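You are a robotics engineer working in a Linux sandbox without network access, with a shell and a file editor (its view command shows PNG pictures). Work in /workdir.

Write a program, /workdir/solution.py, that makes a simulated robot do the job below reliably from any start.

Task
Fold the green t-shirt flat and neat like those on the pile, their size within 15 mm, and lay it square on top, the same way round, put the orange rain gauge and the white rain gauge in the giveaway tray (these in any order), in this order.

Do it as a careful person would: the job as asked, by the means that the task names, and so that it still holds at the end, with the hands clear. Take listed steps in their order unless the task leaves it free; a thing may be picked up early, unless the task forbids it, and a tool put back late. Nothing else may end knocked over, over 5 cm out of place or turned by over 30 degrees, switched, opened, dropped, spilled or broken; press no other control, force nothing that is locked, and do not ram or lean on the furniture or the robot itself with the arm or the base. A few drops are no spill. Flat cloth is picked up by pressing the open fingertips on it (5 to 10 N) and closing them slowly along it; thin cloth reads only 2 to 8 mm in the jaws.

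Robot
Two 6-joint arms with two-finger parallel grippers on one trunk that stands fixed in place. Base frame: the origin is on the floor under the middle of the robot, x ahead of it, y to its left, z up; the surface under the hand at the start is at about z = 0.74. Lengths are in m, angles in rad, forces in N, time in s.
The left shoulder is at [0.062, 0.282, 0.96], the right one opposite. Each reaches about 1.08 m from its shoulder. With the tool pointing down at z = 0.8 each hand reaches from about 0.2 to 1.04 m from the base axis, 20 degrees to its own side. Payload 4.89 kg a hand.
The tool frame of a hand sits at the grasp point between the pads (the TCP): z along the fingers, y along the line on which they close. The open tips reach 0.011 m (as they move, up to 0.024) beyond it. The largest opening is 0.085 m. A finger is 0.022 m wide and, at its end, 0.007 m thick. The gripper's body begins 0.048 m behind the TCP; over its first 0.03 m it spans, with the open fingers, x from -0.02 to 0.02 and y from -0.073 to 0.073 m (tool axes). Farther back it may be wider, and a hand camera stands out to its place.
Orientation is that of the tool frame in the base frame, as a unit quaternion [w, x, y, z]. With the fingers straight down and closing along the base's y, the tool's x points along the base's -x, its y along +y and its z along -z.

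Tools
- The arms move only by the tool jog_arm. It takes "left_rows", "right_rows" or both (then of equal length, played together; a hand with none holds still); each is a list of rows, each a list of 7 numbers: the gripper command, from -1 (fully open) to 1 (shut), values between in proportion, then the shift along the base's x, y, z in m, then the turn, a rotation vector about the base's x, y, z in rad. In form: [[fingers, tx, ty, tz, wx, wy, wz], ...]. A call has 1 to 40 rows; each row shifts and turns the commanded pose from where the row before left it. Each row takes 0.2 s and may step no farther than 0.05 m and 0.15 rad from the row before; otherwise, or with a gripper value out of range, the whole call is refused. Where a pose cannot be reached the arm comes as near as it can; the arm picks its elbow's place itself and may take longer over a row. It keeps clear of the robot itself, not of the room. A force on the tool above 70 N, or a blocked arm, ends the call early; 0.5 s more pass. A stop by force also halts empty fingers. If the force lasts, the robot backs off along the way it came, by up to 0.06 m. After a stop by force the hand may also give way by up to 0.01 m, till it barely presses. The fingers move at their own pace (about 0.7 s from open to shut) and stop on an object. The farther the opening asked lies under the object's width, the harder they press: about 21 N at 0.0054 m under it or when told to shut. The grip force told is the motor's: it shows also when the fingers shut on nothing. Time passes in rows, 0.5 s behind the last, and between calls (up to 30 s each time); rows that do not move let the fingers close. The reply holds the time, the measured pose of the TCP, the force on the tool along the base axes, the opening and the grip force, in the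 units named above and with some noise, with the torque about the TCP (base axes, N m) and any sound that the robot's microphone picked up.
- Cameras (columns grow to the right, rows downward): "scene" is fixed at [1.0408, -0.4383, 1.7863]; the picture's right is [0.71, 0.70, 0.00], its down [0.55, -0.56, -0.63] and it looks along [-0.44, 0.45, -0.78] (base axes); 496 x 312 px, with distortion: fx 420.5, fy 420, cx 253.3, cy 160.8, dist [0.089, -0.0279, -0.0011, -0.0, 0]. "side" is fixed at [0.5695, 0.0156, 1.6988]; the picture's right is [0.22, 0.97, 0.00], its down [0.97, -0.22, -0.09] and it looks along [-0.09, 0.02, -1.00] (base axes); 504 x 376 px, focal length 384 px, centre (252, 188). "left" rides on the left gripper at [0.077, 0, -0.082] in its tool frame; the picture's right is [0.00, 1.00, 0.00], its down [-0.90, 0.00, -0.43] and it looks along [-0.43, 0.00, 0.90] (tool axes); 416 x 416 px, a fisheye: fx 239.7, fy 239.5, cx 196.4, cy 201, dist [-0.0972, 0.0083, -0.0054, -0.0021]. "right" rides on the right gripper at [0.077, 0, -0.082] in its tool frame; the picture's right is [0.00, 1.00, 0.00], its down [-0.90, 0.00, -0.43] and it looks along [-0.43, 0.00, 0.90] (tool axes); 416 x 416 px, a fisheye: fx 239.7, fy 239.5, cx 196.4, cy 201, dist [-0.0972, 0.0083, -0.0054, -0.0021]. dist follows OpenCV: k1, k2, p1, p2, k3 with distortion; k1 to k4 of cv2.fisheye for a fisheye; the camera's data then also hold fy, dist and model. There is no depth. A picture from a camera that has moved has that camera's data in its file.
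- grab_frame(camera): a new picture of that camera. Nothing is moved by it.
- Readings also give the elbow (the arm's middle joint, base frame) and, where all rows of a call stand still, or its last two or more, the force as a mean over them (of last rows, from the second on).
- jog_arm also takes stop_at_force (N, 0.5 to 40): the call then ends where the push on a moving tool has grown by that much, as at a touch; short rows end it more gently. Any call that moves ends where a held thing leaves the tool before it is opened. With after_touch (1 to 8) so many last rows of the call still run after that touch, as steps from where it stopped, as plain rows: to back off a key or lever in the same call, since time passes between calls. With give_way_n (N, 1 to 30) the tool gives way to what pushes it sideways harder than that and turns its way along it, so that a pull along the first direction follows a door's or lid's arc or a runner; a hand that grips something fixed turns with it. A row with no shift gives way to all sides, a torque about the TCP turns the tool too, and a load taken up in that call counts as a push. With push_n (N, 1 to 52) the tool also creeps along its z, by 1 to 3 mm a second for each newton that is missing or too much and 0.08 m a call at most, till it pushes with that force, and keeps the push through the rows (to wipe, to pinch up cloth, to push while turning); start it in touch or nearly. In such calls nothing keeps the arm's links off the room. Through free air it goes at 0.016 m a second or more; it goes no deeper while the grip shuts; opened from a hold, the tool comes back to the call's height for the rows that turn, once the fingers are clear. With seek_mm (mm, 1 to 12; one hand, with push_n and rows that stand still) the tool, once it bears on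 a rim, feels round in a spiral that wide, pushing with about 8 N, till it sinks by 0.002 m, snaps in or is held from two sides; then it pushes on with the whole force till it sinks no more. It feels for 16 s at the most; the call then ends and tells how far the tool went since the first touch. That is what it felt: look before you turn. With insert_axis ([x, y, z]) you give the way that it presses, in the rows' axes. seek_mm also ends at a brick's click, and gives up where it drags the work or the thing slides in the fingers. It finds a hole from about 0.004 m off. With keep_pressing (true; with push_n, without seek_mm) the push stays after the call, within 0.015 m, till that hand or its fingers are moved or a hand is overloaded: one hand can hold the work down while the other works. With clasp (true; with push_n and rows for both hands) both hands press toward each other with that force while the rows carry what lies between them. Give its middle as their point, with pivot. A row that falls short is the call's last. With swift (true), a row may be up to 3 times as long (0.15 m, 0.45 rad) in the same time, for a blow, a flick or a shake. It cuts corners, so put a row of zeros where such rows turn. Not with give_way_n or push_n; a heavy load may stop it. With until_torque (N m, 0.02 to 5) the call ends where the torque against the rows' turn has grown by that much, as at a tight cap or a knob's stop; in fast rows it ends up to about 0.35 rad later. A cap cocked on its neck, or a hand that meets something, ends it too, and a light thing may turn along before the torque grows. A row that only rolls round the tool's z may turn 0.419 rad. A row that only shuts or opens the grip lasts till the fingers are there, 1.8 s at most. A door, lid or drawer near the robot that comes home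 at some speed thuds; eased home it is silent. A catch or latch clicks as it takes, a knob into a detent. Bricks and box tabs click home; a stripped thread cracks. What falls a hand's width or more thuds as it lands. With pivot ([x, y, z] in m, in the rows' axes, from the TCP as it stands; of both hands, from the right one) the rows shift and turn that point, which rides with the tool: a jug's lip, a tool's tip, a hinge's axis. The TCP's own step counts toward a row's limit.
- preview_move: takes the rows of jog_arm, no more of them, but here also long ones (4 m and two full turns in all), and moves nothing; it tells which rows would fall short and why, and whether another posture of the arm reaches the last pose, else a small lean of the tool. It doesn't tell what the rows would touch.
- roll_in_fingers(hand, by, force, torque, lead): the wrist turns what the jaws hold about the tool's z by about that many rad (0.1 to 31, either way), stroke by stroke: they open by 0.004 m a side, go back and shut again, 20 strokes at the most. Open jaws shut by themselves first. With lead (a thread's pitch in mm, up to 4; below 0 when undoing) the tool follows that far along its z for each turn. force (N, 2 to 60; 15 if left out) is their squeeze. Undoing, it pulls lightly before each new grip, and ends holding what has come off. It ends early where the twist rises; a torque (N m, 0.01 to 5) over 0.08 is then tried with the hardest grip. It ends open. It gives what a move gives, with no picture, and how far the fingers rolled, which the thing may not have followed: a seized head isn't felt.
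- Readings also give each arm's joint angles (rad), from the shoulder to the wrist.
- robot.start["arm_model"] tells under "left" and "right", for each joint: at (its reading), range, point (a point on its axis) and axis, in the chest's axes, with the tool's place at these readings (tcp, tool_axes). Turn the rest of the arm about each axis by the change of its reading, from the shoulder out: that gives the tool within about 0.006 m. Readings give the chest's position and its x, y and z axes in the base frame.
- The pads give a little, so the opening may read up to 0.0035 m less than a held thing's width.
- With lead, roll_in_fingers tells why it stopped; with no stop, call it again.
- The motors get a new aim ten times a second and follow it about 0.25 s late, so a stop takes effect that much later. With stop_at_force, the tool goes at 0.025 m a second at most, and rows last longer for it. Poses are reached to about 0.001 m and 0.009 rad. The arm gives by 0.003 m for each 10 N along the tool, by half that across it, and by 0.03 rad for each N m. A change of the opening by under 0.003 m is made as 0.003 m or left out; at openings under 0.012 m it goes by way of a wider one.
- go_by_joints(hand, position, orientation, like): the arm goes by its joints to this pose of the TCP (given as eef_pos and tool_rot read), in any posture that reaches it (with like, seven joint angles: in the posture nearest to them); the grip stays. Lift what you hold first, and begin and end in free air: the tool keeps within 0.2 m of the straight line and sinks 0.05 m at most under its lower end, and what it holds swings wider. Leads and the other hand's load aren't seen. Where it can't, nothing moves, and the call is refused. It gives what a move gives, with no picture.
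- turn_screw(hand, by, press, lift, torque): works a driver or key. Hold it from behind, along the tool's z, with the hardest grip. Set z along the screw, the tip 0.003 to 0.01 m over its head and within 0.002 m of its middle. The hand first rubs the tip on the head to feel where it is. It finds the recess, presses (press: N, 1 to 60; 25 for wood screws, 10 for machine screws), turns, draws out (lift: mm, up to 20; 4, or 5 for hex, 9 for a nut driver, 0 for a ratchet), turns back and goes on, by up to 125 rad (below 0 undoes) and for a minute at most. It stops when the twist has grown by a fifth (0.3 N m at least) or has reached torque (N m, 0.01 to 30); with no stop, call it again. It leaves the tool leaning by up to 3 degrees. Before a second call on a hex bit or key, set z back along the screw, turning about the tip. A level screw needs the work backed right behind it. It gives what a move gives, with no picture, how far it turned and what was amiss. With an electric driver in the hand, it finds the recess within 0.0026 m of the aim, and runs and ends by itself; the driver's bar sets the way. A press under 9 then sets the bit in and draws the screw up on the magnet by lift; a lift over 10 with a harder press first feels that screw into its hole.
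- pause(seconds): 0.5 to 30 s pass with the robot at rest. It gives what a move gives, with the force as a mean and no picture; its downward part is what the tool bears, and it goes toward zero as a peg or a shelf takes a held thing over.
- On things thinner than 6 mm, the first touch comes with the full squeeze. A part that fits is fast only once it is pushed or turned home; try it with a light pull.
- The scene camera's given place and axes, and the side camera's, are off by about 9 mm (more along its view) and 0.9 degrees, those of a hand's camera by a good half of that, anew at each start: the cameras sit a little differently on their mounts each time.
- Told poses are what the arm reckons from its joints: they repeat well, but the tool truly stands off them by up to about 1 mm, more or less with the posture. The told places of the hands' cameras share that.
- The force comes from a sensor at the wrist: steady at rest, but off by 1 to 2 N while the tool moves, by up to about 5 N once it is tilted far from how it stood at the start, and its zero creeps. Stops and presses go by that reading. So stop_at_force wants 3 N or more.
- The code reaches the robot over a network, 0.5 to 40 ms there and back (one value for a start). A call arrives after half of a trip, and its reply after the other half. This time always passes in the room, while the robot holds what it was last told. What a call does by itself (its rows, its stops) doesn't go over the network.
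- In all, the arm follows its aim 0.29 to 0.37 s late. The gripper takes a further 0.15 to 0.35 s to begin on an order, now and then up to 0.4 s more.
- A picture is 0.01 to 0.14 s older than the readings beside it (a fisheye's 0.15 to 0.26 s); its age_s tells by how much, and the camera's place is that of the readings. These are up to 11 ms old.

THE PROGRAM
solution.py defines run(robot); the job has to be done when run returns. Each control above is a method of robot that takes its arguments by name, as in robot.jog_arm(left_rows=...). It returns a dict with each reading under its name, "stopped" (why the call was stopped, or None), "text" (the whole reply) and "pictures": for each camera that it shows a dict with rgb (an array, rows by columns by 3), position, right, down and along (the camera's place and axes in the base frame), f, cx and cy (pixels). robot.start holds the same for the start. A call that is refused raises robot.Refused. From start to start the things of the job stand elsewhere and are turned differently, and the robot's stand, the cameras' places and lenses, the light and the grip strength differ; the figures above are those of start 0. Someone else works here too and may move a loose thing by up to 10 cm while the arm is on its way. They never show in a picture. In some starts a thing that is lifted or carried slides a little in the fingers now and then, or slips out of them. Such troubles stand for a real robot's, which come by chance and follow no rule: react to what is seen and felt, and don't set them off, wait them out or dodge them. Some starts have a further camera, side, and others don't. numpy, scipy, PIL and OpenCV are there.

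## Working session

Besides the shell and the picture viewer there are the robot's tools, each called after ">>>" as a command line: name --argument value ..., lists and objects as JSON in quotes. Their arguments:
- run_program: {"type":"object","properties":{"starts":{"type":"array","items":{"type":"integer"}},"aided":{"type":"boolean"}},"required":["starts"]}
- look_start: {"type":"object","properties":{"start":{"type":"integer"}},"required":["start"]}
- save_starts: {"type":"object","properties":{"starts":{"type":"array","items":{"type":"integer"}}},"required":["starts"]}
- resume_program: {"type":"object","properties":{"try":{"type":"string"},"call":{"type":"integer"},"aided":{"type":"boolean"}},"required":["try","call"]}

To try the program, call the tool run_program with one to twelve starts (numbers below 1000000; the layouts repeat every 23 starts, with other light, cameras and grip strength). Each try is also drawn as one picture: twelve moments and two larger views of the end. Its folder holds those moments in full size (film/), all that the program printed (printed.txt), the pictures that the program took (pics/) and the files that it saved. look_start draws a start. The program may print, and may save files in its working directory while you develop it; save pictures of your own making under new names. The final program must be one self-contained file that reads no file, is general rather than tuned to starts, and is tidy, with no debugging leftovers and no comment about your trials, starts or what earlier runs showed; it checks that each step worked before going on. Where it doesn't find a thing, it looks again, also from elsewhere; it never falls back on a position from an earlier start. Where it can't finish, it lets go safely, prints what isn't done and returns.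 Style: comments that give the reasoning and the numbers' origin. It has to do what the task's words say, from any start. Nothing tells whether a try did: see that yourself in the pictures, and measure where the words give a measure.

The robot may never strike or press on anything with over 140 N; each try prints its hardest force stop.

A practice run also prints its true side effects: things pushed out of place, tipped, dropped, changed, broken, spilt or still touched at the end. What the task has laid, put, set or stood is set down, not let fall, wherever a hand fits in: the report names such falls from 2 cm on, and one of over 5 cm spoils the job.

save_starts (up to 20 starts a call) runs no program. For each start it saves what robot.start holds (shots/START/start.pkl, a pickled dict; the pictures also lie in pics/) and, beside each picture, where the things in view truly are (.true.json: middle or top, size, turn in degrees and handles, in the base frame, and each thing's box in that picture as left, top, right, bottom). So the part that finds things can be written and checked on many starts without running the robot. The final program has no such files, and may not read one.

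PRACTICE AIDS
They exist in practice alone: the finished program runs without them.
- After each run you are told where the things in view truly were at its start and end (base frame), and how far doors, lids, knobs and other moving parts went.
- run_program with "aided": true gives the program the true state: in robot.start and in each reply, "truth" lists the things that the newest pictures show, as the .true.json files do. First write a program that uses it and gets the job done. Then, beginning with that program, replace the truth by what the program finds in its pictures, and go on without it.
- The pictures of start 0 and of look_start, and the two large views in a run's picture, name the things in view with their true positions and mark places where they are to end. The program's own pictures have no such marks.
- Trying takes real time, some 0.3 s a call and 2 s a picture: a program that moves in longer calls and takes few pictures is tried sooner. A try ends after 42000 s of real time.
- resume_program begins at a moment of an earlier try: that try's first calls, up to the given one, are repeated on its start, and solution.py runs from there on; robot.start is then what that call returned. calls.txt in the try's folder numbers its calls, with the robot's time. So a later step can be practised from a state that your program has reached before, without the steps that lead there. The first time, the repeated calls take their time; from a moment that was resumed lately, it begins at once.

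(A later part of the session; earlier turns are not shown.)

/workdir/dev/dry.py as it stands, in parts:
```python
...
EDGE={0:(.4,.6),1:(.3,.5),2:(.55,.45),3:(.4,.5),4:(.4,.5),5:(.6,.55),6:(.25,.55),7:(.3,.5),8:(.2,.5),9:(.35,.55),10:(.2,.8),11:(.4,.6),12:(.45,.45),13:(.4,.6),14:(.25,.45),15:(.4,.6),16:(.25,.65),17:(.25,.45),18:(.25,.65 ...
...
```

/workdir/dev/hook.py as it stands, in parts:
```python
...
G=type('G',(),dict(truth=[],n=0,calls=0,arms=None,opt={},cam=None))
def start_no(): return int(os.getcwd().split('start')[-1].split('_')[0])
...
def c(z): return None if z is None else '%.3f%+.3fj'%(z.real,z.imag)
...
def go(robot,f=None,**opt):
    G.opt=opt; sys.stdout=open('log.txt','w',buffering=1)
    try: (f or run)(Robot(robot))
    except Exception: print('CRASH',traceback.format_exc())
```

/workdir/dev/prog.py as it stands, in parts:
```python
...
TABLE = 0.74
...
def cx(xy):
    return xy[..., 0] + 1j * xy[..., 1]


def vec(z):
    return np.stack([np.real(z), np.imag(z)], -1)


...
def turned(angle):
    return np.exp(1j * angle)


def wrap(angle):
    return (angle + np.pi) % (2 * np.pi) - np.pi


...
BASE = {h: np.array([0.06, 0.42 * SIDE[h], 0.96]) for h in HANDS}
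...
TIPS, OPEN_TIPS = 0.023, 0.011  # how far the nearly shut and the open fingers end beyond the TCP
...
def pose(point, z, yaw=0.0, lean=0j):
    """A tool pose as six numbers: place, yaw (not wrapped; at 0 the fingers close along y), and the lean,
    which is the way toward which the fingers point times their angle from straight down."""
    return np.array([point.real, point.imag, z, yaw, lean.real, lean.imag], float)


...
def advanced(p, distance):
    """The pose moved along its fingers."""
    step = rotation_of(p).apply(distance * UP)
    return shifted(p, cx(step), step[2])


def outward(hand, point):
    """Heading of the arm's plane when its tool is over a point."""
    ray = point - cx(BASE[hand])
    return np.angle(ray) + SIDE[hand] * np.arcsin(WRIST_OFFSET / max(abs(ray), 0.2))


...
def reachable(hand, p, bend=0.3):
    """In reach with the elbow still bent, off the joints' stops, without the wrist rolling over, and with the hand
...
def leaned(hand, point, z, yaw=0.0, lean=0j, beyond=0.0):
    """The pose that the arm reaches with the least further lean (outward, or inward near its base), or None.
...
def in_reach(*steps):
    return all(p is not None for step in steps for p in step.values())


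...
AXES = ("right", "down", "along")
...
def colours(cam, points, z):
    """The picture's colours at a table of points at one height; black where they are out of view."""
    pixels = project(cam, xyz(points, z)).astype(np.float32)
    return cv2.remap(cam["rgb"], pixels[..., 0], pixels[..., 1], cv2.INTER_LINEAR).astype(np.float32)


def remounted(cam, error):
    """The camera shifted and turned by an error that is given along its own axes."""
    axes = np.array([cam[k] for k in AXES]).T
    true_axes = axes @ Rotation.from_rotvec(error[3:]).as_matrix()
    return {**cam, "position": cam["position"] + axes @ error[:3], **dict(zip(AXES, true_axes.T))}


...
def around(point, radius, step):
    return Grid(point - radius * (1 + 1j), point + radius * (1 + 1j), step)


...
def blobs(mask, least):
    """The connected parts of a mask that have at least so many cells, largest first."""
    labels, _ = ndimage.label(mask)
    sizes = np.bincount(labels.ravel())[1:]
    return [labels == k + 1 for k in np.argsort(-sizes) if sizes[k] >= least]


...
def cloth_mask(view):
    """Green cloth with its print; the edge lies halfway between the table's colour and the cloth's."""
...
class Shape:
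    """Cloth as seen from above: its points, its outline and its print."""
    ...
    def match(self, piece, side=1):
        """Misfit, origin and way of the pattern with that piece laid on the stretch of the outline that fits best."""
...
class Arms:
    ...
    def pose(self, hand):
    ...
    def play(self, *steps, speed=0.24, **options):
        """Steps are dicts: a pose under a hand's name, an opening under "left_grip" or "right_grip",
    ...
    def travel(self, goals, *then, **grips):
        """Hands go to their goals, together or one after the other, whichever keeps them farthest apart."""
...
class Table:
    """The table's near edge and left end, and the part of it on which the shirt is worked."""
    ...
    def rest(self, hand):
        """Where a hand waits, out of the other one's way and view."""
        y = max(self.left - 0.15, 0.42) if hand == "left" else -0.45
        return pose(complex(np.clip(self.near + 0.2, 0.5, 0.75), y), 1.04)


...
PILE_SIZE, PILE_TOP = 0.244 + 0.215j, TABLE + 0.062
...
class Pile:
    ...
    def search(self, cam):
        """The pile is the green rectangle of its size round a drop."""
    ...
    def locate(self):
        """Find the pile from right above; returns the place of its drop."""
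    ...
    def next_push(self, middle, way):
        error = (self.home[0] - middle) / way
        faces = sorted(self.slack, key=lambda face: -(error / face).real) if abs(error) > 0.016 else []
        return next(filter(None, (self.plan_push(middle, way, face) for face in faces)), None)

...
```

View /workdir/tmp/m.png

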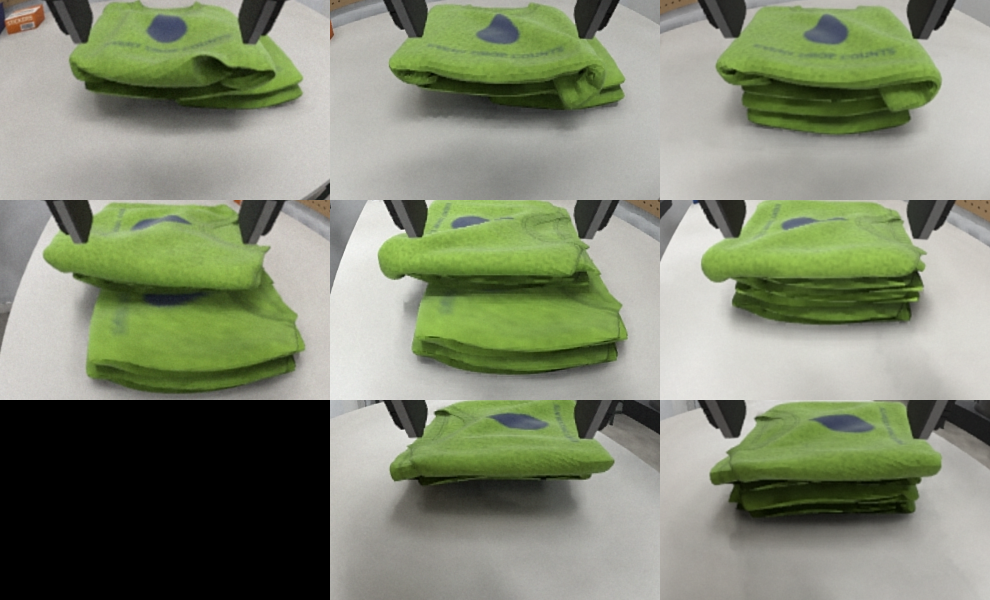

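```bash
cd /workdir && cat dev/dry.py; cat tmp/dr.sh; cat tmp/d1.py
```

```text
"""Dry run: a stand-in robot that only follows rows, and stubbed perception. Catches typos, unreachable poses and near misses."""
import sys,os,pickle,traceback,time,io
sys.path.insert(0,'/workdir/dev')
import numpy as np, cv2
from scipy.spatial.transform import Rotation as R
import prog as P
from prog import *
EDGE={0:(.4,.6),1:(.3,.5),2:(.55,.45),3:(.4,.5),4:(.4,.5),5:(.6,.55),6:(.25,.55),7:(.3,.5),8:(.2,.5),9:(.35,.55),10:(.2,.8),11:(.4,.6),12:(.45,.45),13:(.4,.6),14:(.25,.45),15:(.4,.6),16:(.25,.65),17:(.25,.45),18:(.25,.65),19:(.65,.45),20:(.6,.8),21:(.35,.55),22:(.55,.45)}
LAY=pickle.load(open('/workdir/dev/layouts.pkl','rb'))
def thing(T,name):
    t=[t for t in T if t['name']==name and 'centre' in t]
    return max(t,key=lambda t:t['centre'][2]) if t else None
HEAP=pickle.load(open('/workdir/dev/heap.pkl','rb'))
def where():
    return '>'.join('%s:%d'%(f.name,f.lineno) for f in traceback.extract_stack() if 'prog.py' in f.filename and f.name not in('run','attempt','fold','play','move','until','<lambda>','fold_onto_pile'))
class Fake:
    class Refused(Exception): pass
    def __init__(s,S,opt):
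        s.start=pickle.load(open(f'/workdir/shots/{S}/start.pkl','rb')); s.s=dict(s.start); T=LAY[S%23]; s.near,s.left=EDGE[S%23]; s.opt=opt
        c=lambda n:complex(*thing(T,n)['centre'][:2])
        s.g={k:c(k+' rain gauge') for k in GAUGES}; s.tray=[c('giveaway tray'),turned(np.radians(thing(T,'giveaway tray')['yaw']))]; s.tray0=list(s.tray)
        s.pile=[c('folded green t-shirt'),turned(np.radians(thing(T,'folded green t-shirt')['yaw']+90))]; s.pile0=list(s.pile); s.heap=c('green t-shirt'); s.hw=direction(complex(*thing(T,'green t-shirt')['neck'][:2])-s.heap)
        s.held=None; s.notes={}; s.calls=0; s.pics=0; s.stage='heap'; s.arms=None
    def note(s,k,v):
        if k not in s.notes or v<s.notes[k][0]: s.notes[k]=(round(float(v),3),where())
    def jog_arm(s,**k):
        s.s=dict(s.s); s.calls+=1; H=[h for h in HANDS if h+'_rows' in k]; n=len(k[H[0]+'_rows']); m=3 if k.get('swift') else 1
        assert 1<=n<=40
        for i in range(n):
            old={h:Arms.pose(type('o',(),{'state':s.s}),h) for h in HANDS}
            for h in H:
                row=k[h+'_rows'][i]; p=np.array(s.s[h+'_eef_pos']); w,x,y,z=s.s[h+'_tool_rot']; r=R.from_quat([x,y,z,w])
                assert np.linalg.norm(row[1:4])<=0.05*m and np.linalg.norm(row[4:])<=0.15*m,(row,where())
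                p=p+row[1:4]; r=R.from_rotvec(row[4:])*r; x,y,z,w=r.as_quat(); s.s[h+'_eef_pos']=p.tolist(); s.s[h+'_tool_rot']=[w,x,y,z]
                q=Arms.pose(type('o',(),{'state':s.s}),h); f=posture(h,q)
                if f is None: s.note('unreach',-1)
                else:
                    j=f[0]; o=s.s[h+'_joint angles']; s.s[h+'_joint angles']=[j[0],j[1],0,*j[2:]]
                    lim=min((j-JOINT_LOW).min(),(JOINT_HIGH-j).min())
                    if lim<0: s.note('limit',lim)
                    B=limbs(h,q); g=gap(B[HAND_BALLS],np.vstack([B[UPPER_ARM_BALLS],BEAM]))
                    if g<0.015: s.note('self',g)
                    if abs(j[5]-o[6])>2: s.note('rollover',-1)
                wd=(1-row[0])/2*0.085
                if h=='left':
                    if wd>0.02: s.held=None
                    elif s.held is None and q[2]<0.84:
                        for c in GAUGES:
                            if abs(s.g[c]-cx(q))<0.01: s.held=c
                        if q[2]>0.774 and q[2]<0.782 and inside(cx(q),*s.tray,TRAY_SIZE+0.01+0.01j): s.held='tray'
                    if s.held in GAUGES: s.g[s.held]=cx(q); wd=0.04
                    if s.held=='tray': t=turned(q[3]-old[h][3]); s.tray=[cx(q)+(s.tray[0]-cx(old[h]))*t,s.tray[1]*t]
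                if h=='right' and k.get('push_n'): t=turned(q[3]-old[h][3]); s.pile=[cx(q)+(s.pile[0]-cx(old[h]))*t,s.pile[1]*t]
                s.s[h+'_grip_width']=max(0.005,wd)
            now={h:Arms.pose(type('o',(),{'state':s.s}),h) for h in HANDS}
            if all(posture(h,now[h]) for h in HANDS):
                L={h:limbs(h,now[h]) for h in HANDS}; g=gap(L['left'],L['right'])
                if g<0.025: s.note('gap',g)
                for h in H:
                    B=L[h]; w=where()
                    for c in GAUGES:
                        own=h=='left' and ('carry_gauge' in w or 'let_go' in w) and abs(s.g[c]-cx(now[h]))<0.02
                        g=gap(B,np.array([[*xyz(s.g[c],z),0.021] for z in(0.77,0.815)]))
                        if not own and g<0.012: s.note('gauge',g)
                    top=B[:,2]-B[:,3]
                    if not('slide_tray' in w or 'let_go' in w or 'carry_gauge' in w):
                        near=inside(cx(B),*s.tray,TRAY_SIZE+0.04+0.04j)
                        if near.any() and top[near].min()<0.785: s.note('tray',top[near].min()-0.78)
                    if not any(x in w for x in('push_home','slide:','lay_on_pile')):
                        near=inside(cx(B),*s.pile,PILE_SIZE+0.04+0.04j)
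                        if near.any() and top[near].min()<0.81: s.note('pile',top[near].min()-0.802)
                    if top[3:].min()<0.75: s.note('table',top[3:].min()-0.74)
                    box=(B[:,0]+B[:,3]>s.near+0.56)&(B[:,1]+B[:,3]>s.left-0.56)
                    if box.any() and top[box].min()<0.89: s.note('box',top[box].min())
                    if (B[:,1]+B[:,3]).max()>s.left+0.2: s.note('wall',s.left+0.25-(B[:,1]+B[:,3]).max())
                if s.held in GAUGES:
                    o=[v for c,v in s.g.items() if c!=s.held][0]
                    if abs(o-s.g[s.held])<0.056: s.note('gg',abs(o-s.g[s.held])-0.048)
                    if now['left'][2]<GAUGE_GRIP+0.04 and inside(s.g[s.held],*s.tray,TRAY_SIZE+0.05+0.05j) and not inside(s.g[s.held],*s.tray,TRAY_SIZE-0.06-0.06j): s.note('g-tray',-1)
                if s.held=='tray':
                    for c in GAUGES:
                        if inside(s.g[c],*s.tray,TRAY_SIZE+0.052+0.052j): s.note('tray-g',-1)
                    if s.stage=='heap' and inside(s.heap+0.13*turned(np.arange(20)),*s.tray,TRAY_SIZE).any(): s.note('tray-heap',-1)
        s.s['clock']+=0.2*n+0.5; s.s['stopped']=None
        return s.s
    def grab_frame(s,camera):
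        s.pics+=1; return {'pictures':{camera:dict(position=np.zeros(3),right=np.eye(3)[0],down=np.eye(3)[1],along=np.eye(3)[2])}}
ORIG={k:getattr(Shirt,k) for k in dir(Shirt) if not k.startswith('__')}; CAL=Arms.calibrate; REL=Setback.__init__
def go(S,**opt):
    f=Fake(S,opt); log=[]
    def tinit(t,arms):
        t.arms=arms; f.arms=arms; t.overview(0.48,1.25); t.near,t.left=f.near+opt.get('dn',0),f.left+opt.get('dl',0); t.cams=t.overview(t.near+0.33,1.2); t.far=t.near+0.55; t.corner=complex(max(t.near,0.29),t.left)
    Table.__init__=tinit
    P.tray_load=lambda cam,m,w:{c:g+0.024*turned(np.arange(20)) for c,g in f.g.items() if inside(g,m,w,TRAY_SIZE)}
    P.find_gauge=lambda cam,c,places:f.g[c] if np.abs(places-f.g[c]).min()<0.01 else None
    P.find_tray=lambda cam,grid:tuple(f.tray)
    def search(p,cam): p.middle,p.way=f.pile; f.P=p
    Pile.search=search; Pile.hides=None
    def fd(cam,near,z):
        p=f.P
        if 'push_home' in where(): f.pile=[p.middle,p.way]
        return f.pile[0]+f.pile[1]*p.mark[0],f.pile[1]*p.mark[1]
    P.find_drop=fd
    def cal(a,hand,point,z,find):
        n=f.pics; CAL(a,hand,point,z,lambda c,p:None); n=f.pics-n
        if n<7: f.note('cal'+hand,n)
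        return point if n>=5 else None
    Arms.calibrate=cal
    def tips(): return [cx(advanced(f.arms.pose(h),TIPS)) for h in HANDS]
    clip=lambda t,lo,hi:PATTERN.real.clip(-t,0)+1j*PATTERN.imag.clip(lo,hi)
    def release(sh,*a,**k):
        w=where(); l,r=tips()
        if 'shake_out' in w and not a and 'put_down' not in w:
            way=turned(np.angle(r-l)-np.angle(mirrored(SLEEVE_TIP-HEM_CORNER,-1)))*turned(opt.get('skew',0)); f.stage='flat'; f.at=(l+r)/2-way*np.conj(SLEEVE_TIP+HEM_CORNER)/2+0.012j*way,way
            if opt.pop('hem',0): f.stage='hem'
        if 'lay_by_hem' in w: way=direction(f.last-(l+r)/2); f.stage='flat'; f.at=(l+r)/2+0.46*way,way
        if 'fold_half' in w: way=direction(l-r)/1j; f.stage='half'; f.at=(l+r)/2+0.235*way,way
        if 'put_down' in w: f.stage='heap'; f.heap=(l if a[0]==['left'] else r)+0.15j
        if 'lay_on_pile' in w and 'put_down' not in w: f.stage='done'
        ORIG['release'](sh,*a,**k)
    Shirt.release=release
    def dd(sh,hold,start,*a,**k): f.last=start; ORIG['drag_down'](sh,hold,start,*a,**k)
    Shirt.drag_down=dd
    def shape(sh,cam):
        L=None; fr=sys._getframe(1)
        if fr.f_code.co_name=='lay_by_diagonal':
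            if 'start' not in fr.f_locals: Z=sh.spot+np.array([0,-0.3j+0.08,-0.3j-0.1])+opt.get('tail',0)
            else: Z=sh.spot-0.085-0.14j+clip(1,-1,0.15)*np.exp(-2.7j)
        elif f.stage in('heap','done'): Z=f.heap+HEAP*f.hw
        elif f.stage in('flat','hem'): o,w=f.at; Z=o+w*PATTERN; L=(o+w*LETTERING,w) if f.stage=='flat' else None
        else: o,w=f.at; Z=o+w*clip(0.24,-1,1); L=o+w*LETTERING,w
        g=sh.grid; im=np.full((*g.points.shape,3),128,'u1'); cv2.fillPoly(im,[np.moveaxis(g.index(Z),0,-1)[:,::-1].astype('i4')],(100,160,40))
        s=Shape(g,im.astype('f4'),im[...,0]==100); s.shows_print=not(fr.f_code.co_name=='lay_by_diagonal' and 'start' in fr.f_locals and opt.pop('again',0)); s.lettering=lambda:L
        if opt.get('v'): print(f.stage,np.round(getattr(f,'at',0),2),np.round(s.middle,2),np.round(tips(),2),file=sys.stderr)
        return s
    Shirt.shape=shape
    def flaw(sh):
        sh.arms.travel({'left':sh.table.rest('left')}); sh.pile.picture(); sh.pile.mark=(-0.023+0j,1,0.82); log.append('pile %.2f %.2f %.2f -> %.2f %.2f %.2f'%(*vec(f.pile0[0]),np.angle(f.pile0[1]),*vec(f.pile[0]),np.angle(f.pile[1])))
        return 'test' if opt.pop('flaw',0) else None
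    Shirt.flaw=flaw
    def sb(e,*a): log.append('SETBACK %s @%s'%(a[0],where())); REL(e,*a)
    Setback.__init__=sb
    out=io.StringIO(); so=sys.stdout; sys.stdout=out; t=time.time()
    try: run(f)
    except Exception: log.append(traceback.format_exc()[-700:])
    sys.stdout=so
    ok=all(inside(f.g[c],*f.tray,TRAY_SIZE-0.06-0.06j) for c in GAUGES) and abs(f.tray[0]-f.tray0[0])<0.02 and abs(f.pile[0]-f.pile0[0])<0.02 and f.stage=='done'
    print(S,f.near,'OK' if ok else 'FAIL','t=%d calls=%d pics=%d cpu=%d'%(f.s['clock'],f.calls,f.pics,time.time()-t),'end %.3f %.2f'%(abs(f.pile[0]-f.pile0[0]),np.angle(f.pile[1]/f.pile0[1])),*log[:4],sep=' | ')
    for k,v in f.notes.items(): print('      ',k,*v)
    return f
if __name__=='__main__':
    opt=dict((a.split('=')[0],eval(a.split('=')[1])) for a in sys.argv[1:] if '=' in a)
    for S in [int(x) for x in sys.argv[1:] if '=' not in x] or range(23): go(S,**opt)
cd /workdir; n=0
for o in "$@"; do n=$((n+1)); OMP_NUM_THREADS=1 python dev/dry.py $o > tmp/o$n.txt 2>&1 & [ $((n%2)) = 0 ] && wait; done; wait; n=0
for o in "$@"; do n=$((n+1)); echo "== $o"; grep -vE "limit -0.01|calright" tmp/o$n.txt | awk '/^ /{if(h)print h; h=""; print; next} /SETBACK|FAIL|Error/{print; h=""; next} {h=substr($0,1,22)}' | cut -c1-260; done
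import sys; sys.path.insert(0,'/workdir/dev')
from dry import *
np.set_printoptions(precision=2,suppress=True,linewidth=200)
key=sys.argv[1]; PL=Arms.play
def play(a,*steps,**k):
    w=where()
    if key in w:
        print(w,file=sys.stderr); now={h:a.pose(h) for h in HANDS}
        for s in steps:
            new={h:s.get(h,now[h]) for h in HANDS}
            if all(v is not None for v in new.values()): print('   ',new['left'],new['right'],'%.3f'%least_gap([now,new]),file=sys.stderr)
            else: print('   ',new,file=sys.stderr)
            now=new
    return PL(a,*steps,**k)
Arms.play=play
opt=dict((a.split('=')[0],eval(a.split('=')[1])) for a in sys.argv[2:] if '=' in a)
for S in [x for x in sys.argv[2:] if '=' not in x]: go(int(S),**opt)
```

```bash
cd /workdir
cat > tmp/p1.py <<'E'
import sys,re; sys.path.insert(0,'/workdir/dev')
from dry import *
for l in open('tmp/o1.txt'):
    m=re.match(r'(\d+) \| (\S+).*pile (\S+) (\S+) (\S+) -> (\S+) (\S+) (\S+)',l)
    if not m: continue
    S,near,x,y,a,x2,y2,a2=map(float,m.groups()); mid=complex(x,y); w=turned(a); n=1j*w
    out=[]
    for off in (0,0.02,0.04,0.06):
        pt=mid-n*0.135-off*w; yaw=outward('right',pt)+wrap(np.angle(n)-outward('right',pt)); best=None
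        for lean in (0.5,0.3,0.2,0.1,0):
            if reachable('right',advanced(pose(pt,TABLE+0.008,yaw,lean*n),-OPEN_TIPS),0.2): best=lean; break
        out.append(best)
    print(int(S),near,(x,y,a),'->',(x2,y2,a2),'dist %.2f'%abs(mid-n*0.135-cx(BASE['right'])),out,'right end %.2f'%(EDGE[S][1]-1.5))
E
python tmp/p1.py
```

```text
0 0.4 (0.65, -0.53, 0.4) -> (0.64, -0.31, -0.1) dist 0.68 [0.5, 0.5, 0.5, 0.5] right end -0.90
1 0.3 (0.51, -0.61, -0.07) -> (0.52, -0.33, 0.0) dist 0.55 [0.5, 0.5, 0.5, 0.5] right end -1.00
2 0.55 (0.86, -0.69, -0.47) -> (0.85, -0.25, -0.4) dist 0.84 [0.5, 0.5, 0.5, 0.5] right end -1.05
3 0.4 (0.64, -0.7, 0.45) -> (0.62, -0.36, -0.3) dist 0.75 [0.5, 0.5, 0.5, 0.5] right end -1.00
4 0.4 (0.69, -0.65, -0.33) -> (0.68, -0.35, -0.4) dist 0.69 [0.5, 0.5, 0.5, 0.5] right end -1.00
5 0.6 (0.93, -0.56, -0.05) -> (0.86, -0.22, -0.3) dist 0.91 [0.2, 0.3, 0.5, 0.5] right end -0.95
6 0.25 (0.48, -0.56, -0.12) -> (0.48, -0.34, 0.1) dist 0.49 [0.5, 0.5, 0.5, 0.5] right end -0.95
7 0.3 (0.6, -0.58, -0.35) -> (0.62, -0.38, -0.4) dist 0.57 [0.5, 0.5, 0.5, 0.5] right end -1.00
8 0.2 (0.47, -0.72, 0.4) -> (0.46, -0.32, 0.1) dist 0.63 [0.5, 0.3, 0, None] right end -1.00
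9 0.35 (0.57, -0.65, 0.28) -> (0.57, -0.37, -0.3) dist 0.65 [0.5, 0.5, 0.5, 0.5] right end -0.95
10 0.2 (0.47, -0.32, 0.37) -> (0.46, -0.23, 0.1) dist 0.46 [0.5, 0.5, 0.5, 0.5] right end -0.70
11 0.4 (0.68, -0.5, 0.37) -> (0.66, -0.3, -0.1) dist 0.70 [0.5, 0.5, 0.5, 0.5] right end -0.90
12 0.45 (0.63, -0.78, 0.0) -> (0.63, -0.38, -0.4) dist 0.75 [0.5, 0.5, 0.5, 0.5] right end -1.05
13 0.4 (0.65, -0.49, -0.26) -> (0.64, -0.37, -0.4) dist 0.59 [0.5, 0.5, 0.5, 0.5] right end -0.90
14 0.25 (0.5, -0.65, 0.38) -> (0.52, -0.35, -0.1) dist 0.61 [0.5, 0.5, 0.5, 0.5] right end -1.05
15 0.4 (0.68, -0.47, 0.49) -> (0.62, -0.29, 0.0) dist 0.70 [0.5, 0.5, 0.5, 0.5] right end -0.90
16 0.25 (0.54, -0.5, -0.38) -> (0.58, -0.38, -0.3) dist 0.48 [0.5, 0.5, 0.5, 0.5] right end -0.85
17 0.25 (0.57, -0.77, -0.19) -> (0.6, -0.39, -0.4) dist 0.68 [0.5, 0.5, 0.5, 0.5] right end -1.05
18 0.25 (0.44, -0.55, 0.14) -> (0.46, -0.33, 0.1) dist 0.48 [0.5, 0.5, 0.5, 0.5] right end -0.85
19 0.65 (0.93, -0.69, 0.33) -> (0.85, -0.25, -0.4) dist 1.00 [None, None, None, None] right end -1.05
20 0.6 (0.93, -0.37, -0.12) -> (0.86, -0.21, -0.3) dist 0.86 [0.5, 0.5, 0.5, 0.5] right end -0.70
21 0.35 (0.54, -0.67, 0.14) -> (0.53, -0.35, -0.1) dist 0.63 [0.5, 0.5, 0.5, 0.5] right end -0.95
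22 0.55 (0.8, -0.72, -0.33) -> (0.81, -0.28, -0.4) dist 0.82 [0.5, 0.5, 0.5, 0.5] right end -1.05
```

```bash
cd /workdir && cat > tmp/p2.py <<'E'
import sys,re,glob; sys.path.insert(0,'/workdir/dev')
from prog import *
for d in sorted(glob.glob('runs/025_start*')):
    L=open(d+'/log.txt').read().split('\n'); p=Pile.__new__(Pile); p.slack=dict.fromkeys((1,-1,1j,-1j),0.005); last=None; pushed=False
    for l in L:
        if re.search(r'push_home L',l): pushed=True
        m=re.match(r"PILE (\S+) (\S+) err \('(\S+)', '(\S+)'\) home \('(\S+)', '(\S+)'\) lowest \[\('(\S+)', (\S+)\)",l)
        if m:
            mid,a,e,ea,h,ha,lo,la=[complex(x) for x in m.groups()]; a,ea,ha,la=a.real,ea.real,ha.real,np.radians(la.real)
            p.home=h,turned(ha)
            if pushed and last and abs(last[2])<0.03:
                face,steps,goal,way=p.next_push(last[0],turned(last[1]))
                err=(mid-e+lo*turned(a)-goal-last[2]*way)/way/face; q=steps[-3]['right']
                print(d[-2:],face,'len %.2f turn %.2f'%(abs(goal-last[0]),np.angle(way)-last[1]),'err along %.3f across %.3f'%(err.real,err.imag),'top-plan %.3f low-plan %.3f'%(a-ea-np.angle(way),a-ea+la-np.angle(way)),'lean',np.round(cx(q[4:])/turned(q[3]),2),'slack %.3f'%p.slack[face])
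                p.slack[face]=np.clip(p.slack[face]+((mid-goal)/turned(a)/face).real,-0.015,0.02)
            last=mid,a,lo; pushed=False
E
python tmp/p2.py; python - <<'E'
import sys,pickle,json,glob; sys.path.insert(0,'/workdir/dev')
from prog import *
print(open('runs/025_start88/calls.txt').read().split('\n')[24:34])
E
```

```text
50 (-0-1j) len 0.05 turn -0.05 err along -0.051 across 0.033 top-plan 0.148 low-plan 0.113 lean (0.5-0j) slack 0.005
50 (-0-1j) len 0.06 turn -0.14 err along -0.004 across 0.002 top-plan 0.035 low-plan 0.018 lean (0.5-0j) slack -0.015
50 (-0-1j) len 0.25 turn 0.08 err along 0.002 across 0.000 top-plan 0.008 low-plan 0.025 lean (0.5-0j) slack -0.015
50 1 len 0.06 turn -0.02 err along -0.004 across 0.017 top-plan 0.147 low-plan 0.147 lean (0.5+0j) slack 0.005
50 (-0-1j) len 0.04 turn -0.09 err along -0.002 across 0.000 top-plan 0.007 low-plan 0.025 lean (0.5-0j) slack -0.014
53 (-0-1j) len 0.19 turn 0.06 err along 0.000 across -0.000 top-plan 0.003 low-plan 0.003 lean (0.5-0j) slack 0.005
68 (-0-1j) len 0.38 turn 0.07 err along -0.007 across 0.004 top-plan -0.024 low-plan -0.024 lean (0.5-0j) slack 0.005
68 1 len 0.07 turn 0.03 err along 0.004 across 0.007 top-plan 0.116 low-plan 0.116 lean (0.5+0j) slack 0.005
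68 (-0-1j) len 0.03 turn -0.07 err along 0.004 across 0.002 top-plan 0.027 low-plan 0.027 lean (0.5-0j) slack 0.003
68 (-0-1j) len 0.09 turn 0.01 err along 0.023 across 0.008 top-plan 0.011 low-plan 0.046 lean (0.5-0j) slack 0.009
68 1 len 0.04 turn -0.00 err along 0.003 across -0.042 top-plan 0.029 low-plan 0.064 lean (0.5+0j) slack 0.007
68 (-0-1j) len 0.01 turn -0.01 err along 0.036 across 0.012 top-plan 0.029 low-plan 0.064 lean (0.5-0j) slack -0.015
68 (-0-1j) len 0.02 turn -0.01 err along 0.033 across 0.010 top-plan 0.030 low-plan 0.065 lean (0.5-0j) slack -0.015
68 (-0-1j) len 0.01 turn -0.01 err along 0.036 across 0.012 top-plan 0.030 low-plan 0.065 lean (0.5-0j) slack -0.015
['25 20.6 s jog_arm', '26 20.6 s grab_frame', '27 22.2 s jog_arm', '28 22.2 s grab_frame', '29 24.7 s jog_arm', '30 24.7 s grab_frame', '31 26.6 s jog_arm', '32 26.6 s grab_frame', '33 27.9 s jog_arm', '34 29.8 s jog_arm']Traceback (most recent call last):
  File "/workdir/tmp/p2.py", line 12, in <module>
    face,steps,goal,way=p.next_push(last[0],turned(last[1]))
    ^^^^^^^^^^^^^^^^^^^
TypeError: cannot unpack non-iterable NoneType object
```

```bash
cd /workdir && ls runs/025_start50/pics | head -40 | tr '\n' ' '; cat > tmp/p3.py <<'E'
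import sys,json,glob,re; sys.path.insert(0,'/workdir/dev')
from prog import *
out=[]
for s in (50,74,53):
    d='runs/025_start%d'%s; L=open(d+'/log.txt').read(); mount=np.array(re.search(r'CAL right \S+ \[(.*)\]',L).group(1).split(),float)/1000
    m,a=re.findall(r'PILE (\S+) (\S+)',L)[1]; m=complex(m); w=turned(float(a))
    n=len(re.findall(r'jog#\d+ .*(calibrate|view|overview)',L[:[x.start() for x in re.finditer('PILE',L)][1]]))
    f=sorted(glob.glob(d+'/pics/*_right.png')); f=[x for x in f if '000_' not in x][n-1]
    cam=json.load(open(f[:-3]+'json')); cam['rgb']=cv2.imread(f)[:,:,::-1].copy(); cam.update({k:np.array(cam[k],float) for k in('position',*AXES)}); cam=remounted(cam,mount)
    g=around(0j,0.15,0.00075); v=colours(cam,m+w*g.points,0.79); sh=Shape(g,v,blobs(cloth_mask(v),1)[0])
    hull=cv2.approxPolyDP(cv2.convexHull((vec(sh.line)*1000).astype('f4')),1.2,True)[:,0]; print(f,np.round(hull).astype(int).tolist()); out.append(v)
cv2.imwrite('tmp/m.png',np.hstack(out)[:,:,::-1].astype('u1'))
E
python tmp/p3.py
```

```text
000_left.json 000_left.png 000_right.json 000_right.png 000_scene.json 000_scene.png 000_side.json 000_side.png 002_left.json 002_left.png 003_right.json 003_right.png 005_left.json 005_left.png 006_right.json 006_right.png 009_right.json 009_right.png 011_right.json 011_right.png 013_right.json 013_right.png 016_right.json 016_right.png 018_right.json 018_right.png 020_right.json 020_right.png 022_right.json 022_right.png 025_right.json 025_right.png 027_right.json 027_right.png 029_right.json 029_right.png 032_right.json 032_right.png 034_right.json 034_right.png runs/025_start50/pics/032_right.png [[100, -94], [104, -87], [115, -46], [114, 59], [112, 79], [110, 86], [83, 101], [60, 104], [-10, 102], [-99, 94], [-106, 90], [-109, 85], [-112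, 67], [-119, -18], [-115, -76], [-111, -93], [-36, -103], [6, -106], [80, -104]]
runs/025_start74/pics/032_right.png [[111, 86], [83, 102], [65, 105], [-7, 102], [-99, 93], [-105, 90], [-108, 85], [-120, -4], [-117, -64], [-109, -92], [-104, -95], [-33, -104], [25, -106], [83, -105], [99, -94], [115, -47], [115, 58]]
runs/025_start53/pics/029_right.png [[111, 84], [83, 101], [64, 103], [-8, 102], [-99, 94], [-104, 91], [-108, 85], [-111, 69], [-118, -12], [-118, -48], [-114, -82], [-111, -91], [-104, -94], [-35, -103], [23, -106], [83, -103], [100, -94], [103, -87], [115, -46], [114, 61]]
```

View /workdir/tmp/m.png

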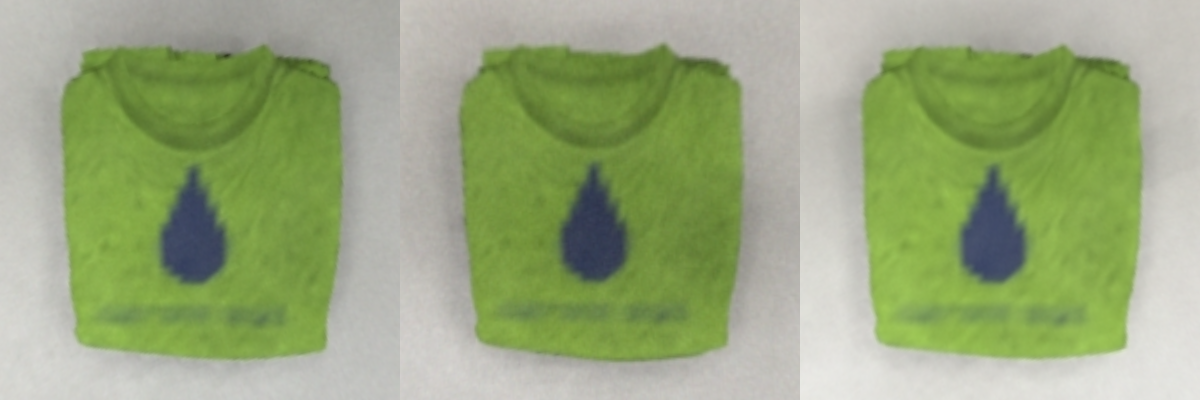

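```bash
cd /workdir && cp -r src old/src025 && cat > dev/x26.py <<'E'
from hook import *
import hook,prog
def three(tag):
    T=sorted([t for t in G.truth if t['name']=='folded green t-shirt' and 'centre' in t],key=lambda t:-t['centre'][2])
    m=complex(*T[0]['centre'][:2]); w=turned(np.radians(T[0]['yaw']+90))
    print('THREE',tag,c(m),'%.3f'%np.angle(w),[(c((complex(*t['centre'][:2])-m)/w),t['yaw']-T[0]['yaw'],t['centre'][2]) for t in T[1:]]); return m,w
def pp(point,n,lean):
    yaw=outward('right',point)+wrap(np.angle(n)-outward('right',point))
    for l in (lean,0.3,0.2,0.12):
        p=advanced(pose(point,TABLE+0.003+0.011*l,yaw,l*n),-OPEN_TIPS)
        if l<=lean and reachable('right',p,0.2): return p
def push(a,p,face,length,lean,turn=0,drift=0,off=0):
    count=int(np.ceil(length/0.03)); N=p.way*face*turned(turn*np.arange(count+1)/count)
    path=p.middle+np.r_[0,np.cumsum(N[1:]+N[:-1])/2*turned(drift)*length/count]
    C=path-N*((PILE_SIZE.imag if face.imag else PILE_SIZE.real)/2+0.005-1j*off)
    Q=[pp(C[0]-0.028*N[0],N[0],lean),*[pp(x,n,lean) for x,n in zip(C,N)],pp(C[-1]-0.028*N[-1],N[-1],lean)]
    if any(q is None for q in Q): print('PUSH',face,'out of reach'); return
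    O=[leaned('right',cx(q),0.93,q[3],cx(q[4:])) for q in(Q[0],Q[-1])]; S=[{'right':q} for q in(O[0],*Q,O[1])]
    if not in_reach(*S): print('PUSH',face,'over out of reach'); return
    a.travel(*S[:2]); a.play({**S[2],'speed':0.08},*S[3:-2],speed=0.15); a.play(*S[-2:])
    p.middle,p.way=path[-1],N[-1]/face; p.locate(); m,w=three('push')
    print('PUSH',face,length,'lean %.2f'%abs(cx(Q[1][4:])),'turn',turn,'drift',drift,'off',off,'err',c((m-path[-1])/N[-1]),'%.3f %.3f'%(np.angle(w*face/N[-1]),np.angle(p.way*face/N[-1])))
def f(robot):
    a=Arms(robot); t=Table(a); p=Pile(a,t); a.travel({'left':t.rest('left')}); three('start'); S=start_no()
    push(a,p,-1j,0.09,0.5); push(a,p,1j,0.09,0.5); push(a,p,-1j,0.09,0.2); push(a,p,1j,0.09,0.2)
    push(a,p,-1+0j,0.05,0.5); push(a,p,1+0j,0.05,0.5) if t.near<0.5 else 0
    push(a,p,-1j,0.09,0.5,0,0.5,-0.04); push(a,p,1j,0.09,0.5,0,0.5,-0.03)
    push(a,p,-1j,0.09,0.5,0.3,0,-0.035); push(a,p,1j,0.09,0.5,-0.3,0,0.035)
    push(a,p,-1j,0.09,0.5,0.1,0.5,-0.05); push(a,p,1j,0.12,0.5,-0.13,0.6,-0.035)
E
cat > solution.py <<'E'
import sys; sys.path.insert(0,'/workdir/dev')
import hook,x26
def run(robot): hook.go(robot,x26.f)
E
```

```text
(no output)
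```

>>> run_program --starts '[50,68,66,58]' --aided true

```text
start 50: the program ran to its end; ended at 115 s after 84 calls; force stops 0; side effects: none; picture: runs/026_start50/film.png
truly, at the start (base frame, m): green t-shirt middle [0.611, -0.26, 0.766], its own corners (two of the hem, then the upper outer ends) [[0.565, -0.298, 0.746], [0.576, -0.246, 0.742], [0.63, -0.29, 0.741], [0.567, -0.121, 0.747]], the middle of its top edge [0.638, -0.212, 0.742], 20% lying open; orange rain gauge middle [0.793, 0.041, 0.788], turned -130.0 degrees; giveaway tray top [0.519, 0.157, 0.744], turned -72.0 degrees; white rain gauge middle [0.776, 0.196, 0.788], turned -39.0 degrees; giveaway tray middle [0.519, 0.157, 0.76], turned -72.0 degrees; folded green t-shirt middle [0.692, -0.654, 0.792], turned -109.0 degrees; folded green t-shirt middle [0.698, -0.654, 0.771], turned -108.0 degrees
truly, at the end (base frame, m): green t-shirt middle [0.611, -0.26, 0.766], its own corners (two of the hem, then the upper outer ends) [[0.565, -0.298, 0.746], [0.576, -0.246, 0.742], [0.63, -0.29, 0.741], [0.567, -0.121, 0.747]], the middle of its top edge [0.638, -0.212, 0.742], 20% lying open; orange rain gauge middle [0.793, 0.041, 0.788], turned -130.0 degrees; giveaway tray top [0.519, 0.157, 0.744], turned -72.0 degrees; white rain gauge middle [0.776, 0.196, 0.788], turned -39.0 degrees; folded green t-shirt middle [0.734, -0.657, 0.792], turned -138.0 degrees; folded green t-shirt middle [0.741, -0.656, 0.771], turned -137.0 degrees; folded green t-shirt middle [0.737, -0.659, 0.75], turned -137.0 degrees; giveaway tray middle [0.519, 0.157, 0.76], turned -72.0 degrees

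start 68: the program ran to its end; ended at 106 s after 79 calls; force stops 0; side effects: none; picture: runs/026_start68/film.png
truly, at the start (base frame, m): green t-shirt middle [0.833, -0.377, 0.766], its own corners (two of the hem, then the upper outer ends) [[0.775, -0.389, 0.746], [0.809, -0.348, 0.742], [0.837, -0.412, 0.741], [0.859, -0.233, 0.747]], the middle of its top edge [0.88, -0.347, 0.742], 21% lying open; orange rain gauge middle [0.892, -0.004, 0.788], turned -154.0 degrees; giveaway tray top [0.729, -0.016, 0.744], turned 48.0 degrees; white rain gauge middle [0.789, 0.174, 0.788], turned 153.0 degrees; giveaway tray middle [0.729, -0.016, 0.76], turned 48.0 degrees
truly, at the end (base frame, m): green t-shirt middle [0.833, -0.377, 0.766], its own corners (two of the hem, then the upper outer ends) [[0.775, -0.389, 0.746], [0.809, -0.348, 0.742], [0.837, -0.412, 0.741], [0.859, -0.233, 0.747]], the middle of its top edge [0.88, -0.347, 0.742], 20% lying open; orange rain gauge middle [0.892, -0.004, 0.788], turned -154.0 degrees; giveaway tray top [0.729, -0.016, 0.744], turned 48.0 degrees; white rain gauge middle [0.789, 0.174, 0.788], turned 153.0 degrees; folded green t-shirt middle [0.788, -0.702, 0.792], turned -132.0 degrees; folded green t-shirt middle [0.794, -0.7, 0.771], turned -131.0 degrees; folded green t-shirt middle [0.791, -0.703, 0.75], turned -130.0 degrees

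start 66: the program ran to its end; ended at 108 s after 79 calls; force stops 0; side effects: none; picture: runs/026_start66/film.png
truly, at the start (base frame, m): green t-shirt middle [0.891, 0.088, 0.766], its own corners (two of the hem, then the upper outer ends) [[0.841, 0.055, 0.746], [0.858, 0.106, 0.742], [0.907, 0.057, 0.741], [0.863, 0.231, 0.747]], the middle of its top edge [0.923, 0.133, 0.742], 20% lying open; orange rain gauge middle [0.773, 0.302, 0.788], turned 61.0 degrees; giveaway tray top [0.725, 0.464, 0.744], turned -90.0 degrees; white rain gauge middle [0.917, 0.445, 0.788], turned 84.0 degrees; giveaway tray middle [0.725, 0.464, 0.76], turned -90.0 degrees
truly, at the end (base frame, m): green t-shirt middle [0.891, 0.088, 0.766], its own corners (two of the hem, then the upper outer ends) [[0.841, 0.055, 0.746], [0.858, 0.106, 0.742], [0.907, 0.057, 0.741], [0.863, 0.231, 0.747]], the middle of its top edge [0.923, 0.133, 0.742], 20% lying open; orange rain gauge middle [0.773, 0.302, 0.788], turned 61.0 degrees; giveaway tray top [0.725, 0.464, 0.744], turned -90.0 degrees; white rain gauge middle [0.917, 0.445, 0.788], turned 84.0 degrees; folded green t-shirt middle [0.908, -0.35, 0.792], turned -118.0 degrees; folded green t-shirt middle [0.914, -0.345, 0.771], turned -117.0 degrees; folded green t-shirt middle [0.913, -0.35, 0.75], turned -116.0 degrees; giveaway tray middle [0.725, 0.464, 0.76], turned -90.0 degrees

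start 58: the program ran to its end; ended at 124 s after 89 calls; force stops 0; side effects: none; picture: runs/026_start58/film.png
truly, at the start (base frame, m): green t-shirt middle [0.75, -0.275, 0.766], its own corners (two of the hem, then the upper outer ends) [[0.702, -0.309, 0.746], [0.717, -0.258, 0.742], [0.767, -0.305, 0.741], [0.717, -0.133, 0.747]], the middle of its top edge [0.781, -0.229, 0.742], 20% lying open; orange rain gauge middle [0.811, 0.266, 0.788], turned 112.0 degrees; giveaway tray top [0.607, 0.152, 0.744], turned -80.0 degrees; white rain gauge middle [0.776, -0.007, 0.788], turned 111.0 degrees; giveaway tray middle [0.607, 0.152, 0.76], turned -80.0 degrees
truly, at the end (base frame, m): green t-shirt middle [0.75, -0.275, 0.766], its own corners (two of the hem, then the upper outer ends) [[0.702, -0.309, 0.746], [0.717, -0.258, 0.742], [0.767, -0.305, 0.741], [0.717, -0.133, 0.747]], the middle of its top edge [0.781, -0.229, 0.742], 20% lying open; orange rain gauge middle [0.811, 0.266, 0.788], turned 112.0 degrees; giveaway tray top [0.607, 0.152, 0.744], turned -80.0 degrees; white rain gauge middle [0.776, -0.007, 0.788], turned 111.0 degrees; folded green t-shirt middle [0.605, -0.769, 0.792], turned -113.0 degrees; folded green t-shirt middle [0.611, -0.768, 0.771], turned -112.0 degrees; folded green t-shirt middle [0.61, -0.771, 0.75], turned -112.0 degrees; giveaway tray middle [0.607, 0.152, 0.76], turned -80.0 degrees
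```

```bash
cd /workdir; for s in 50 68 66 58; do echo == $s; grep -E "^PUSH|CRASH|Error|SETBACK" runs/026_start$s/log.txt | cut -c1-150;  grep THREE runs/026_start$s/log.txt | sed -n '1p;5p;$p'; done
```

```text
== 50
PUSH (-0-1j) 0.09 lean 0.50 turn 0 drift 0 off 0 err -0.000-0.008j -0.079 -0.078
PUSH 1j 0.09 lean 0.50 turn 0 drift 0 off 0 err -0.007+0.006j 0.069 0.061
PUSH (-0-1j) 0.09 lean 0.20 turn 0 drift 0 off 0 err 0.003-0.008j -0.079 -0.078
PUSH 1j 0.09 lean 0.20 turn 0 drift 0 off 0 err -0.001+0.004j 0.017 0.020
PUSH (-1+0j) out of reach
PUSH (1+0j) 0.05 lean 0.50 turn 0 drift 0 off 0 err -0.000+0.000j 0.014 0.013
PUSH (-0-1j) 0.09 lean 0.50 turn 0 drift 0.5 off -0.04 err -0.001-0.019j -0.103 -0.102
PUSH 1j 0.09 lean 0.50 turn 0 drift 0.5 off -0.03 err -0.006-0.011j -0.036 -0.027
PUSH (-0-1j) 0.09 lean 0.50 turn 0.3 drift 0 off -0.035 err -0.001-0.009j -0.100 -0.098
PUSH 1j 0.09 lean 0.50 turn -0.3 drift 0 off 0.035 err -0.006+0.001j 0.019 0.025
PUSH (-0-1j) 0.09 lean 0.50 turn 0.1 drift 0.5 off -0.05 err -0.002-0.017j -0.106 -0.103
PUSH 1j 0.12 lean 0.50 turn -0.13 drift 0.6 off -0.035 err -0.002-0.022j -0.117 -0.107
THREE start 0.692-0.654j -0.332 [('0.006+0.002j', 1.0, 0.771), ('-0.001-0.003j', -1.0, 0.75)]
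THREE push 0.681-0.658j -0.401 [('0.004+0.004j', 2.0, 0.771), ('0.000+0.002j', 1.0, 0.75)]
THREE push 0.734-0.657j -0.838 [('0.004+0.006j', 1.0, 0.771), ('0.003+0.001j', 1.0, 0.75)]
== 68
PUSH (-0-1j) 0.09 lean 0.50 turn 0 drift 0 off 0 err -0.001-0.007j -0.058 -0.060
PUSH 1j 0.09 lean 0.50 turn 0 drift 0 off 0 err -0.006+0.007j 0.054 0.056
PUSH (-0-1j) 0.09 lean 0.20 turn 0 drift 0 off 0 err 0.002-0.008j -0.071 -0.066
PUSH 1j 0.09 lean 0.20 turn 0 drift 0 off 0 err -0.000+0.003j 0.047 0.047
PUSH (-1+0j) out of reach
PUSH (-0-1j) 0.09 lean 0.50 turn 0 drift 0.5 off -0.04 err -0.001-0.017j -0.087 -0.094
PUSH 1j 0.09 lean 0.50 turn 0 drift 0.5 off -0.03 err -0.006-0.004j 0.024 0.025
PUSH (-0-1j) 0.09 lean 0.50 turn 0.3 drift 0 off -0.035 err -0.002-0.007j -0.091 -0.092
PUSH 1j 0.09 lean 0.50 turn -0.3 drift 0 off 0.035 err -0.005+0.002j 0.039 0.026
PUSH (-0-1j) 0.09 lean 0.50 turn 0.1 drift 0.5 off -0.05 err -0.002-0.016j -0.105 -0.102
PUSH 1j 0.12 lean 0.50 turn -0.13 drift 0.6 off -0.035 err -0.001-0.024j -0.117 -0.114
THREE start 0.803-0.723j -0.332 [('0.005+0.002j', 2.0, 0.771), ('-0.001-0.003j', -1.0, 0.75)]
THREE push 0.790-0.723j -0.349 [('0.005+0.002j', 1.0, 0.771), ('0.002+0.002j', -1.0, 0.75)]
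THREE push 0.788-0.702j -0.733 [('0.003+0.006j', 1.0, 0.771), ('0.003+0.001j', 2.0, 0.75)]
== 66
PUSH (-0-1j) 0.09 lean 0.20 turn 0 drift 0 off 0 err 0.001-0.007j -0.070 -0.062
PUSH 1j 0.09 lean 0.50 turn 0 drift 0 off 0 err -0.006+0.007j 0.062 0.075
PUSH (-0-1j) 0.09 lean 0.20 turn 0 drift 0 off 0 err 0.003-0.004j -0.065 -0.058
PUSH 1j 0.09 lean 0.20 turn 0 drift 0 off 0 err -0.002+0.005j 0.045 0.052
PUSH (-1+0j) out of reach
PUSH (-0-1j) 0.09 lean 0.50 turn 0 drift 0.5 off -0.04 err -0.000-0.014j -0.094 -0.072
PUSH 1j 0.09 lean 0.50 turn 0 drift 0.5 off -0.03 err -0.006-0.011j -0.040 -0.028
PUSH (-0-1j) 0.09 lean 0.50 turn 0.3 drift 0 off -0.035 err -0.001-0.006j -0.086 -0.082
PUSH 1j 0.09 lean 0.50 turn -0.3 drift 0 off 0.035 err -0.006+0.000j 0.034 0.040
PUSH (-0-1j) 0.09 lean 0.50 turn 0.1 drift 0.5 off -0.05 err -0.001-0.015j -0.106 -0.096
PUSH 1j 0.12 lean 0.50 turn -0.13 drift 0.6 off -0.035 err -0.003-0.020j -0.089 -0.072
THREE start 0.925-0.366j -0.157 [('0.004-0.000j', 2.0, 0.771), ('-0.001-0.009j', -1.0, 0.75)]
THREE push 0.911-0.371j -0.140 [('0.005-0.000j', 1.0, 0.771), ('0.003-0.004j', -1.0, 0.75)]
THREE push 0.908-0.350j -0.489 [('0.003+0.007j', 1.0, 0.771), ('0.004+0.002j', 2.0, 0.75)]
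== 58
PUSH (-0-1j) 0.09 lean 0.50 turn 0 drift 0 off 0 err -0.000-0.007j -0.067 -0.068
PUSH 1j 0.09 lean 0.50 turn 0 drift 0 off 0 err -0.004+0.007j 0.053 0.066
PUSH (-0-1j) 0.09 lean 0.20 turn 0 drift 0 off 0 err 0.002-0.007j -0.065 -0.066
PUSH 1j 0.09 lean 0.20 turn 0 drift 0 off 0 err -0.001+0.004j 0.036 0.042
PUSH (-1+0j) 0.05 lean 0.50 turn 0 drift 0 off 0 err -0.000-0.001j -0.023 -0.015
PUSH (1+0j) 0.05 lean 0.50 turn 0 drift 0 off 0 err 0.000+0.002j 0.009 0.014
PUSH (-0-1j) 0.09 lean 0.50 turn 0 drift 0.5 off -0.04 err -0.002-0.017j -0.093 -0.092
PUSH 1j 0.09 lean 0.50 turn 0 drift 0.5 off -0.03 err -0.005-0.003j 0.034 0.044
PUSH (-0-1j) 0.09 lean 0.50 turn 0.3 drift 0 off -0.035 err -0.002-0.008j -0.101 -0.096
PUSH 1j 0.09 lean 0.50 turn -0.3 drift 0 off 0.035 err -0.007+0.001j 0.016 0.025
PUSH (-0-1j) 0.09 lean 0.50 turn 0.1 drift 0.5 off -0.05 err -0.002-0.017j -0.109 -0.109
PUSH 1j 0.12 lean 0.50 turn -0.13 drift 0.6 off -0.035 err -0.001-0.023j -0.115 -0.109
THREE start 0.627-0.779j 0.000 [('0.006+0.006j', 1.0, 0.771), ('-0.002-0.002j', -2.0, 0.75)]
THREE push 0.616-0.786j -0.035 [('0.005+0.004j', 1.0, 0.771), ('0.002+0.001j', 0.0, 0.75)]
THREE push 0.605-0.769j -0.401 [('0.005+0.003j', 1.0, 0.771), ('0.005+0.000j', 1.0, 0.75)]
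```

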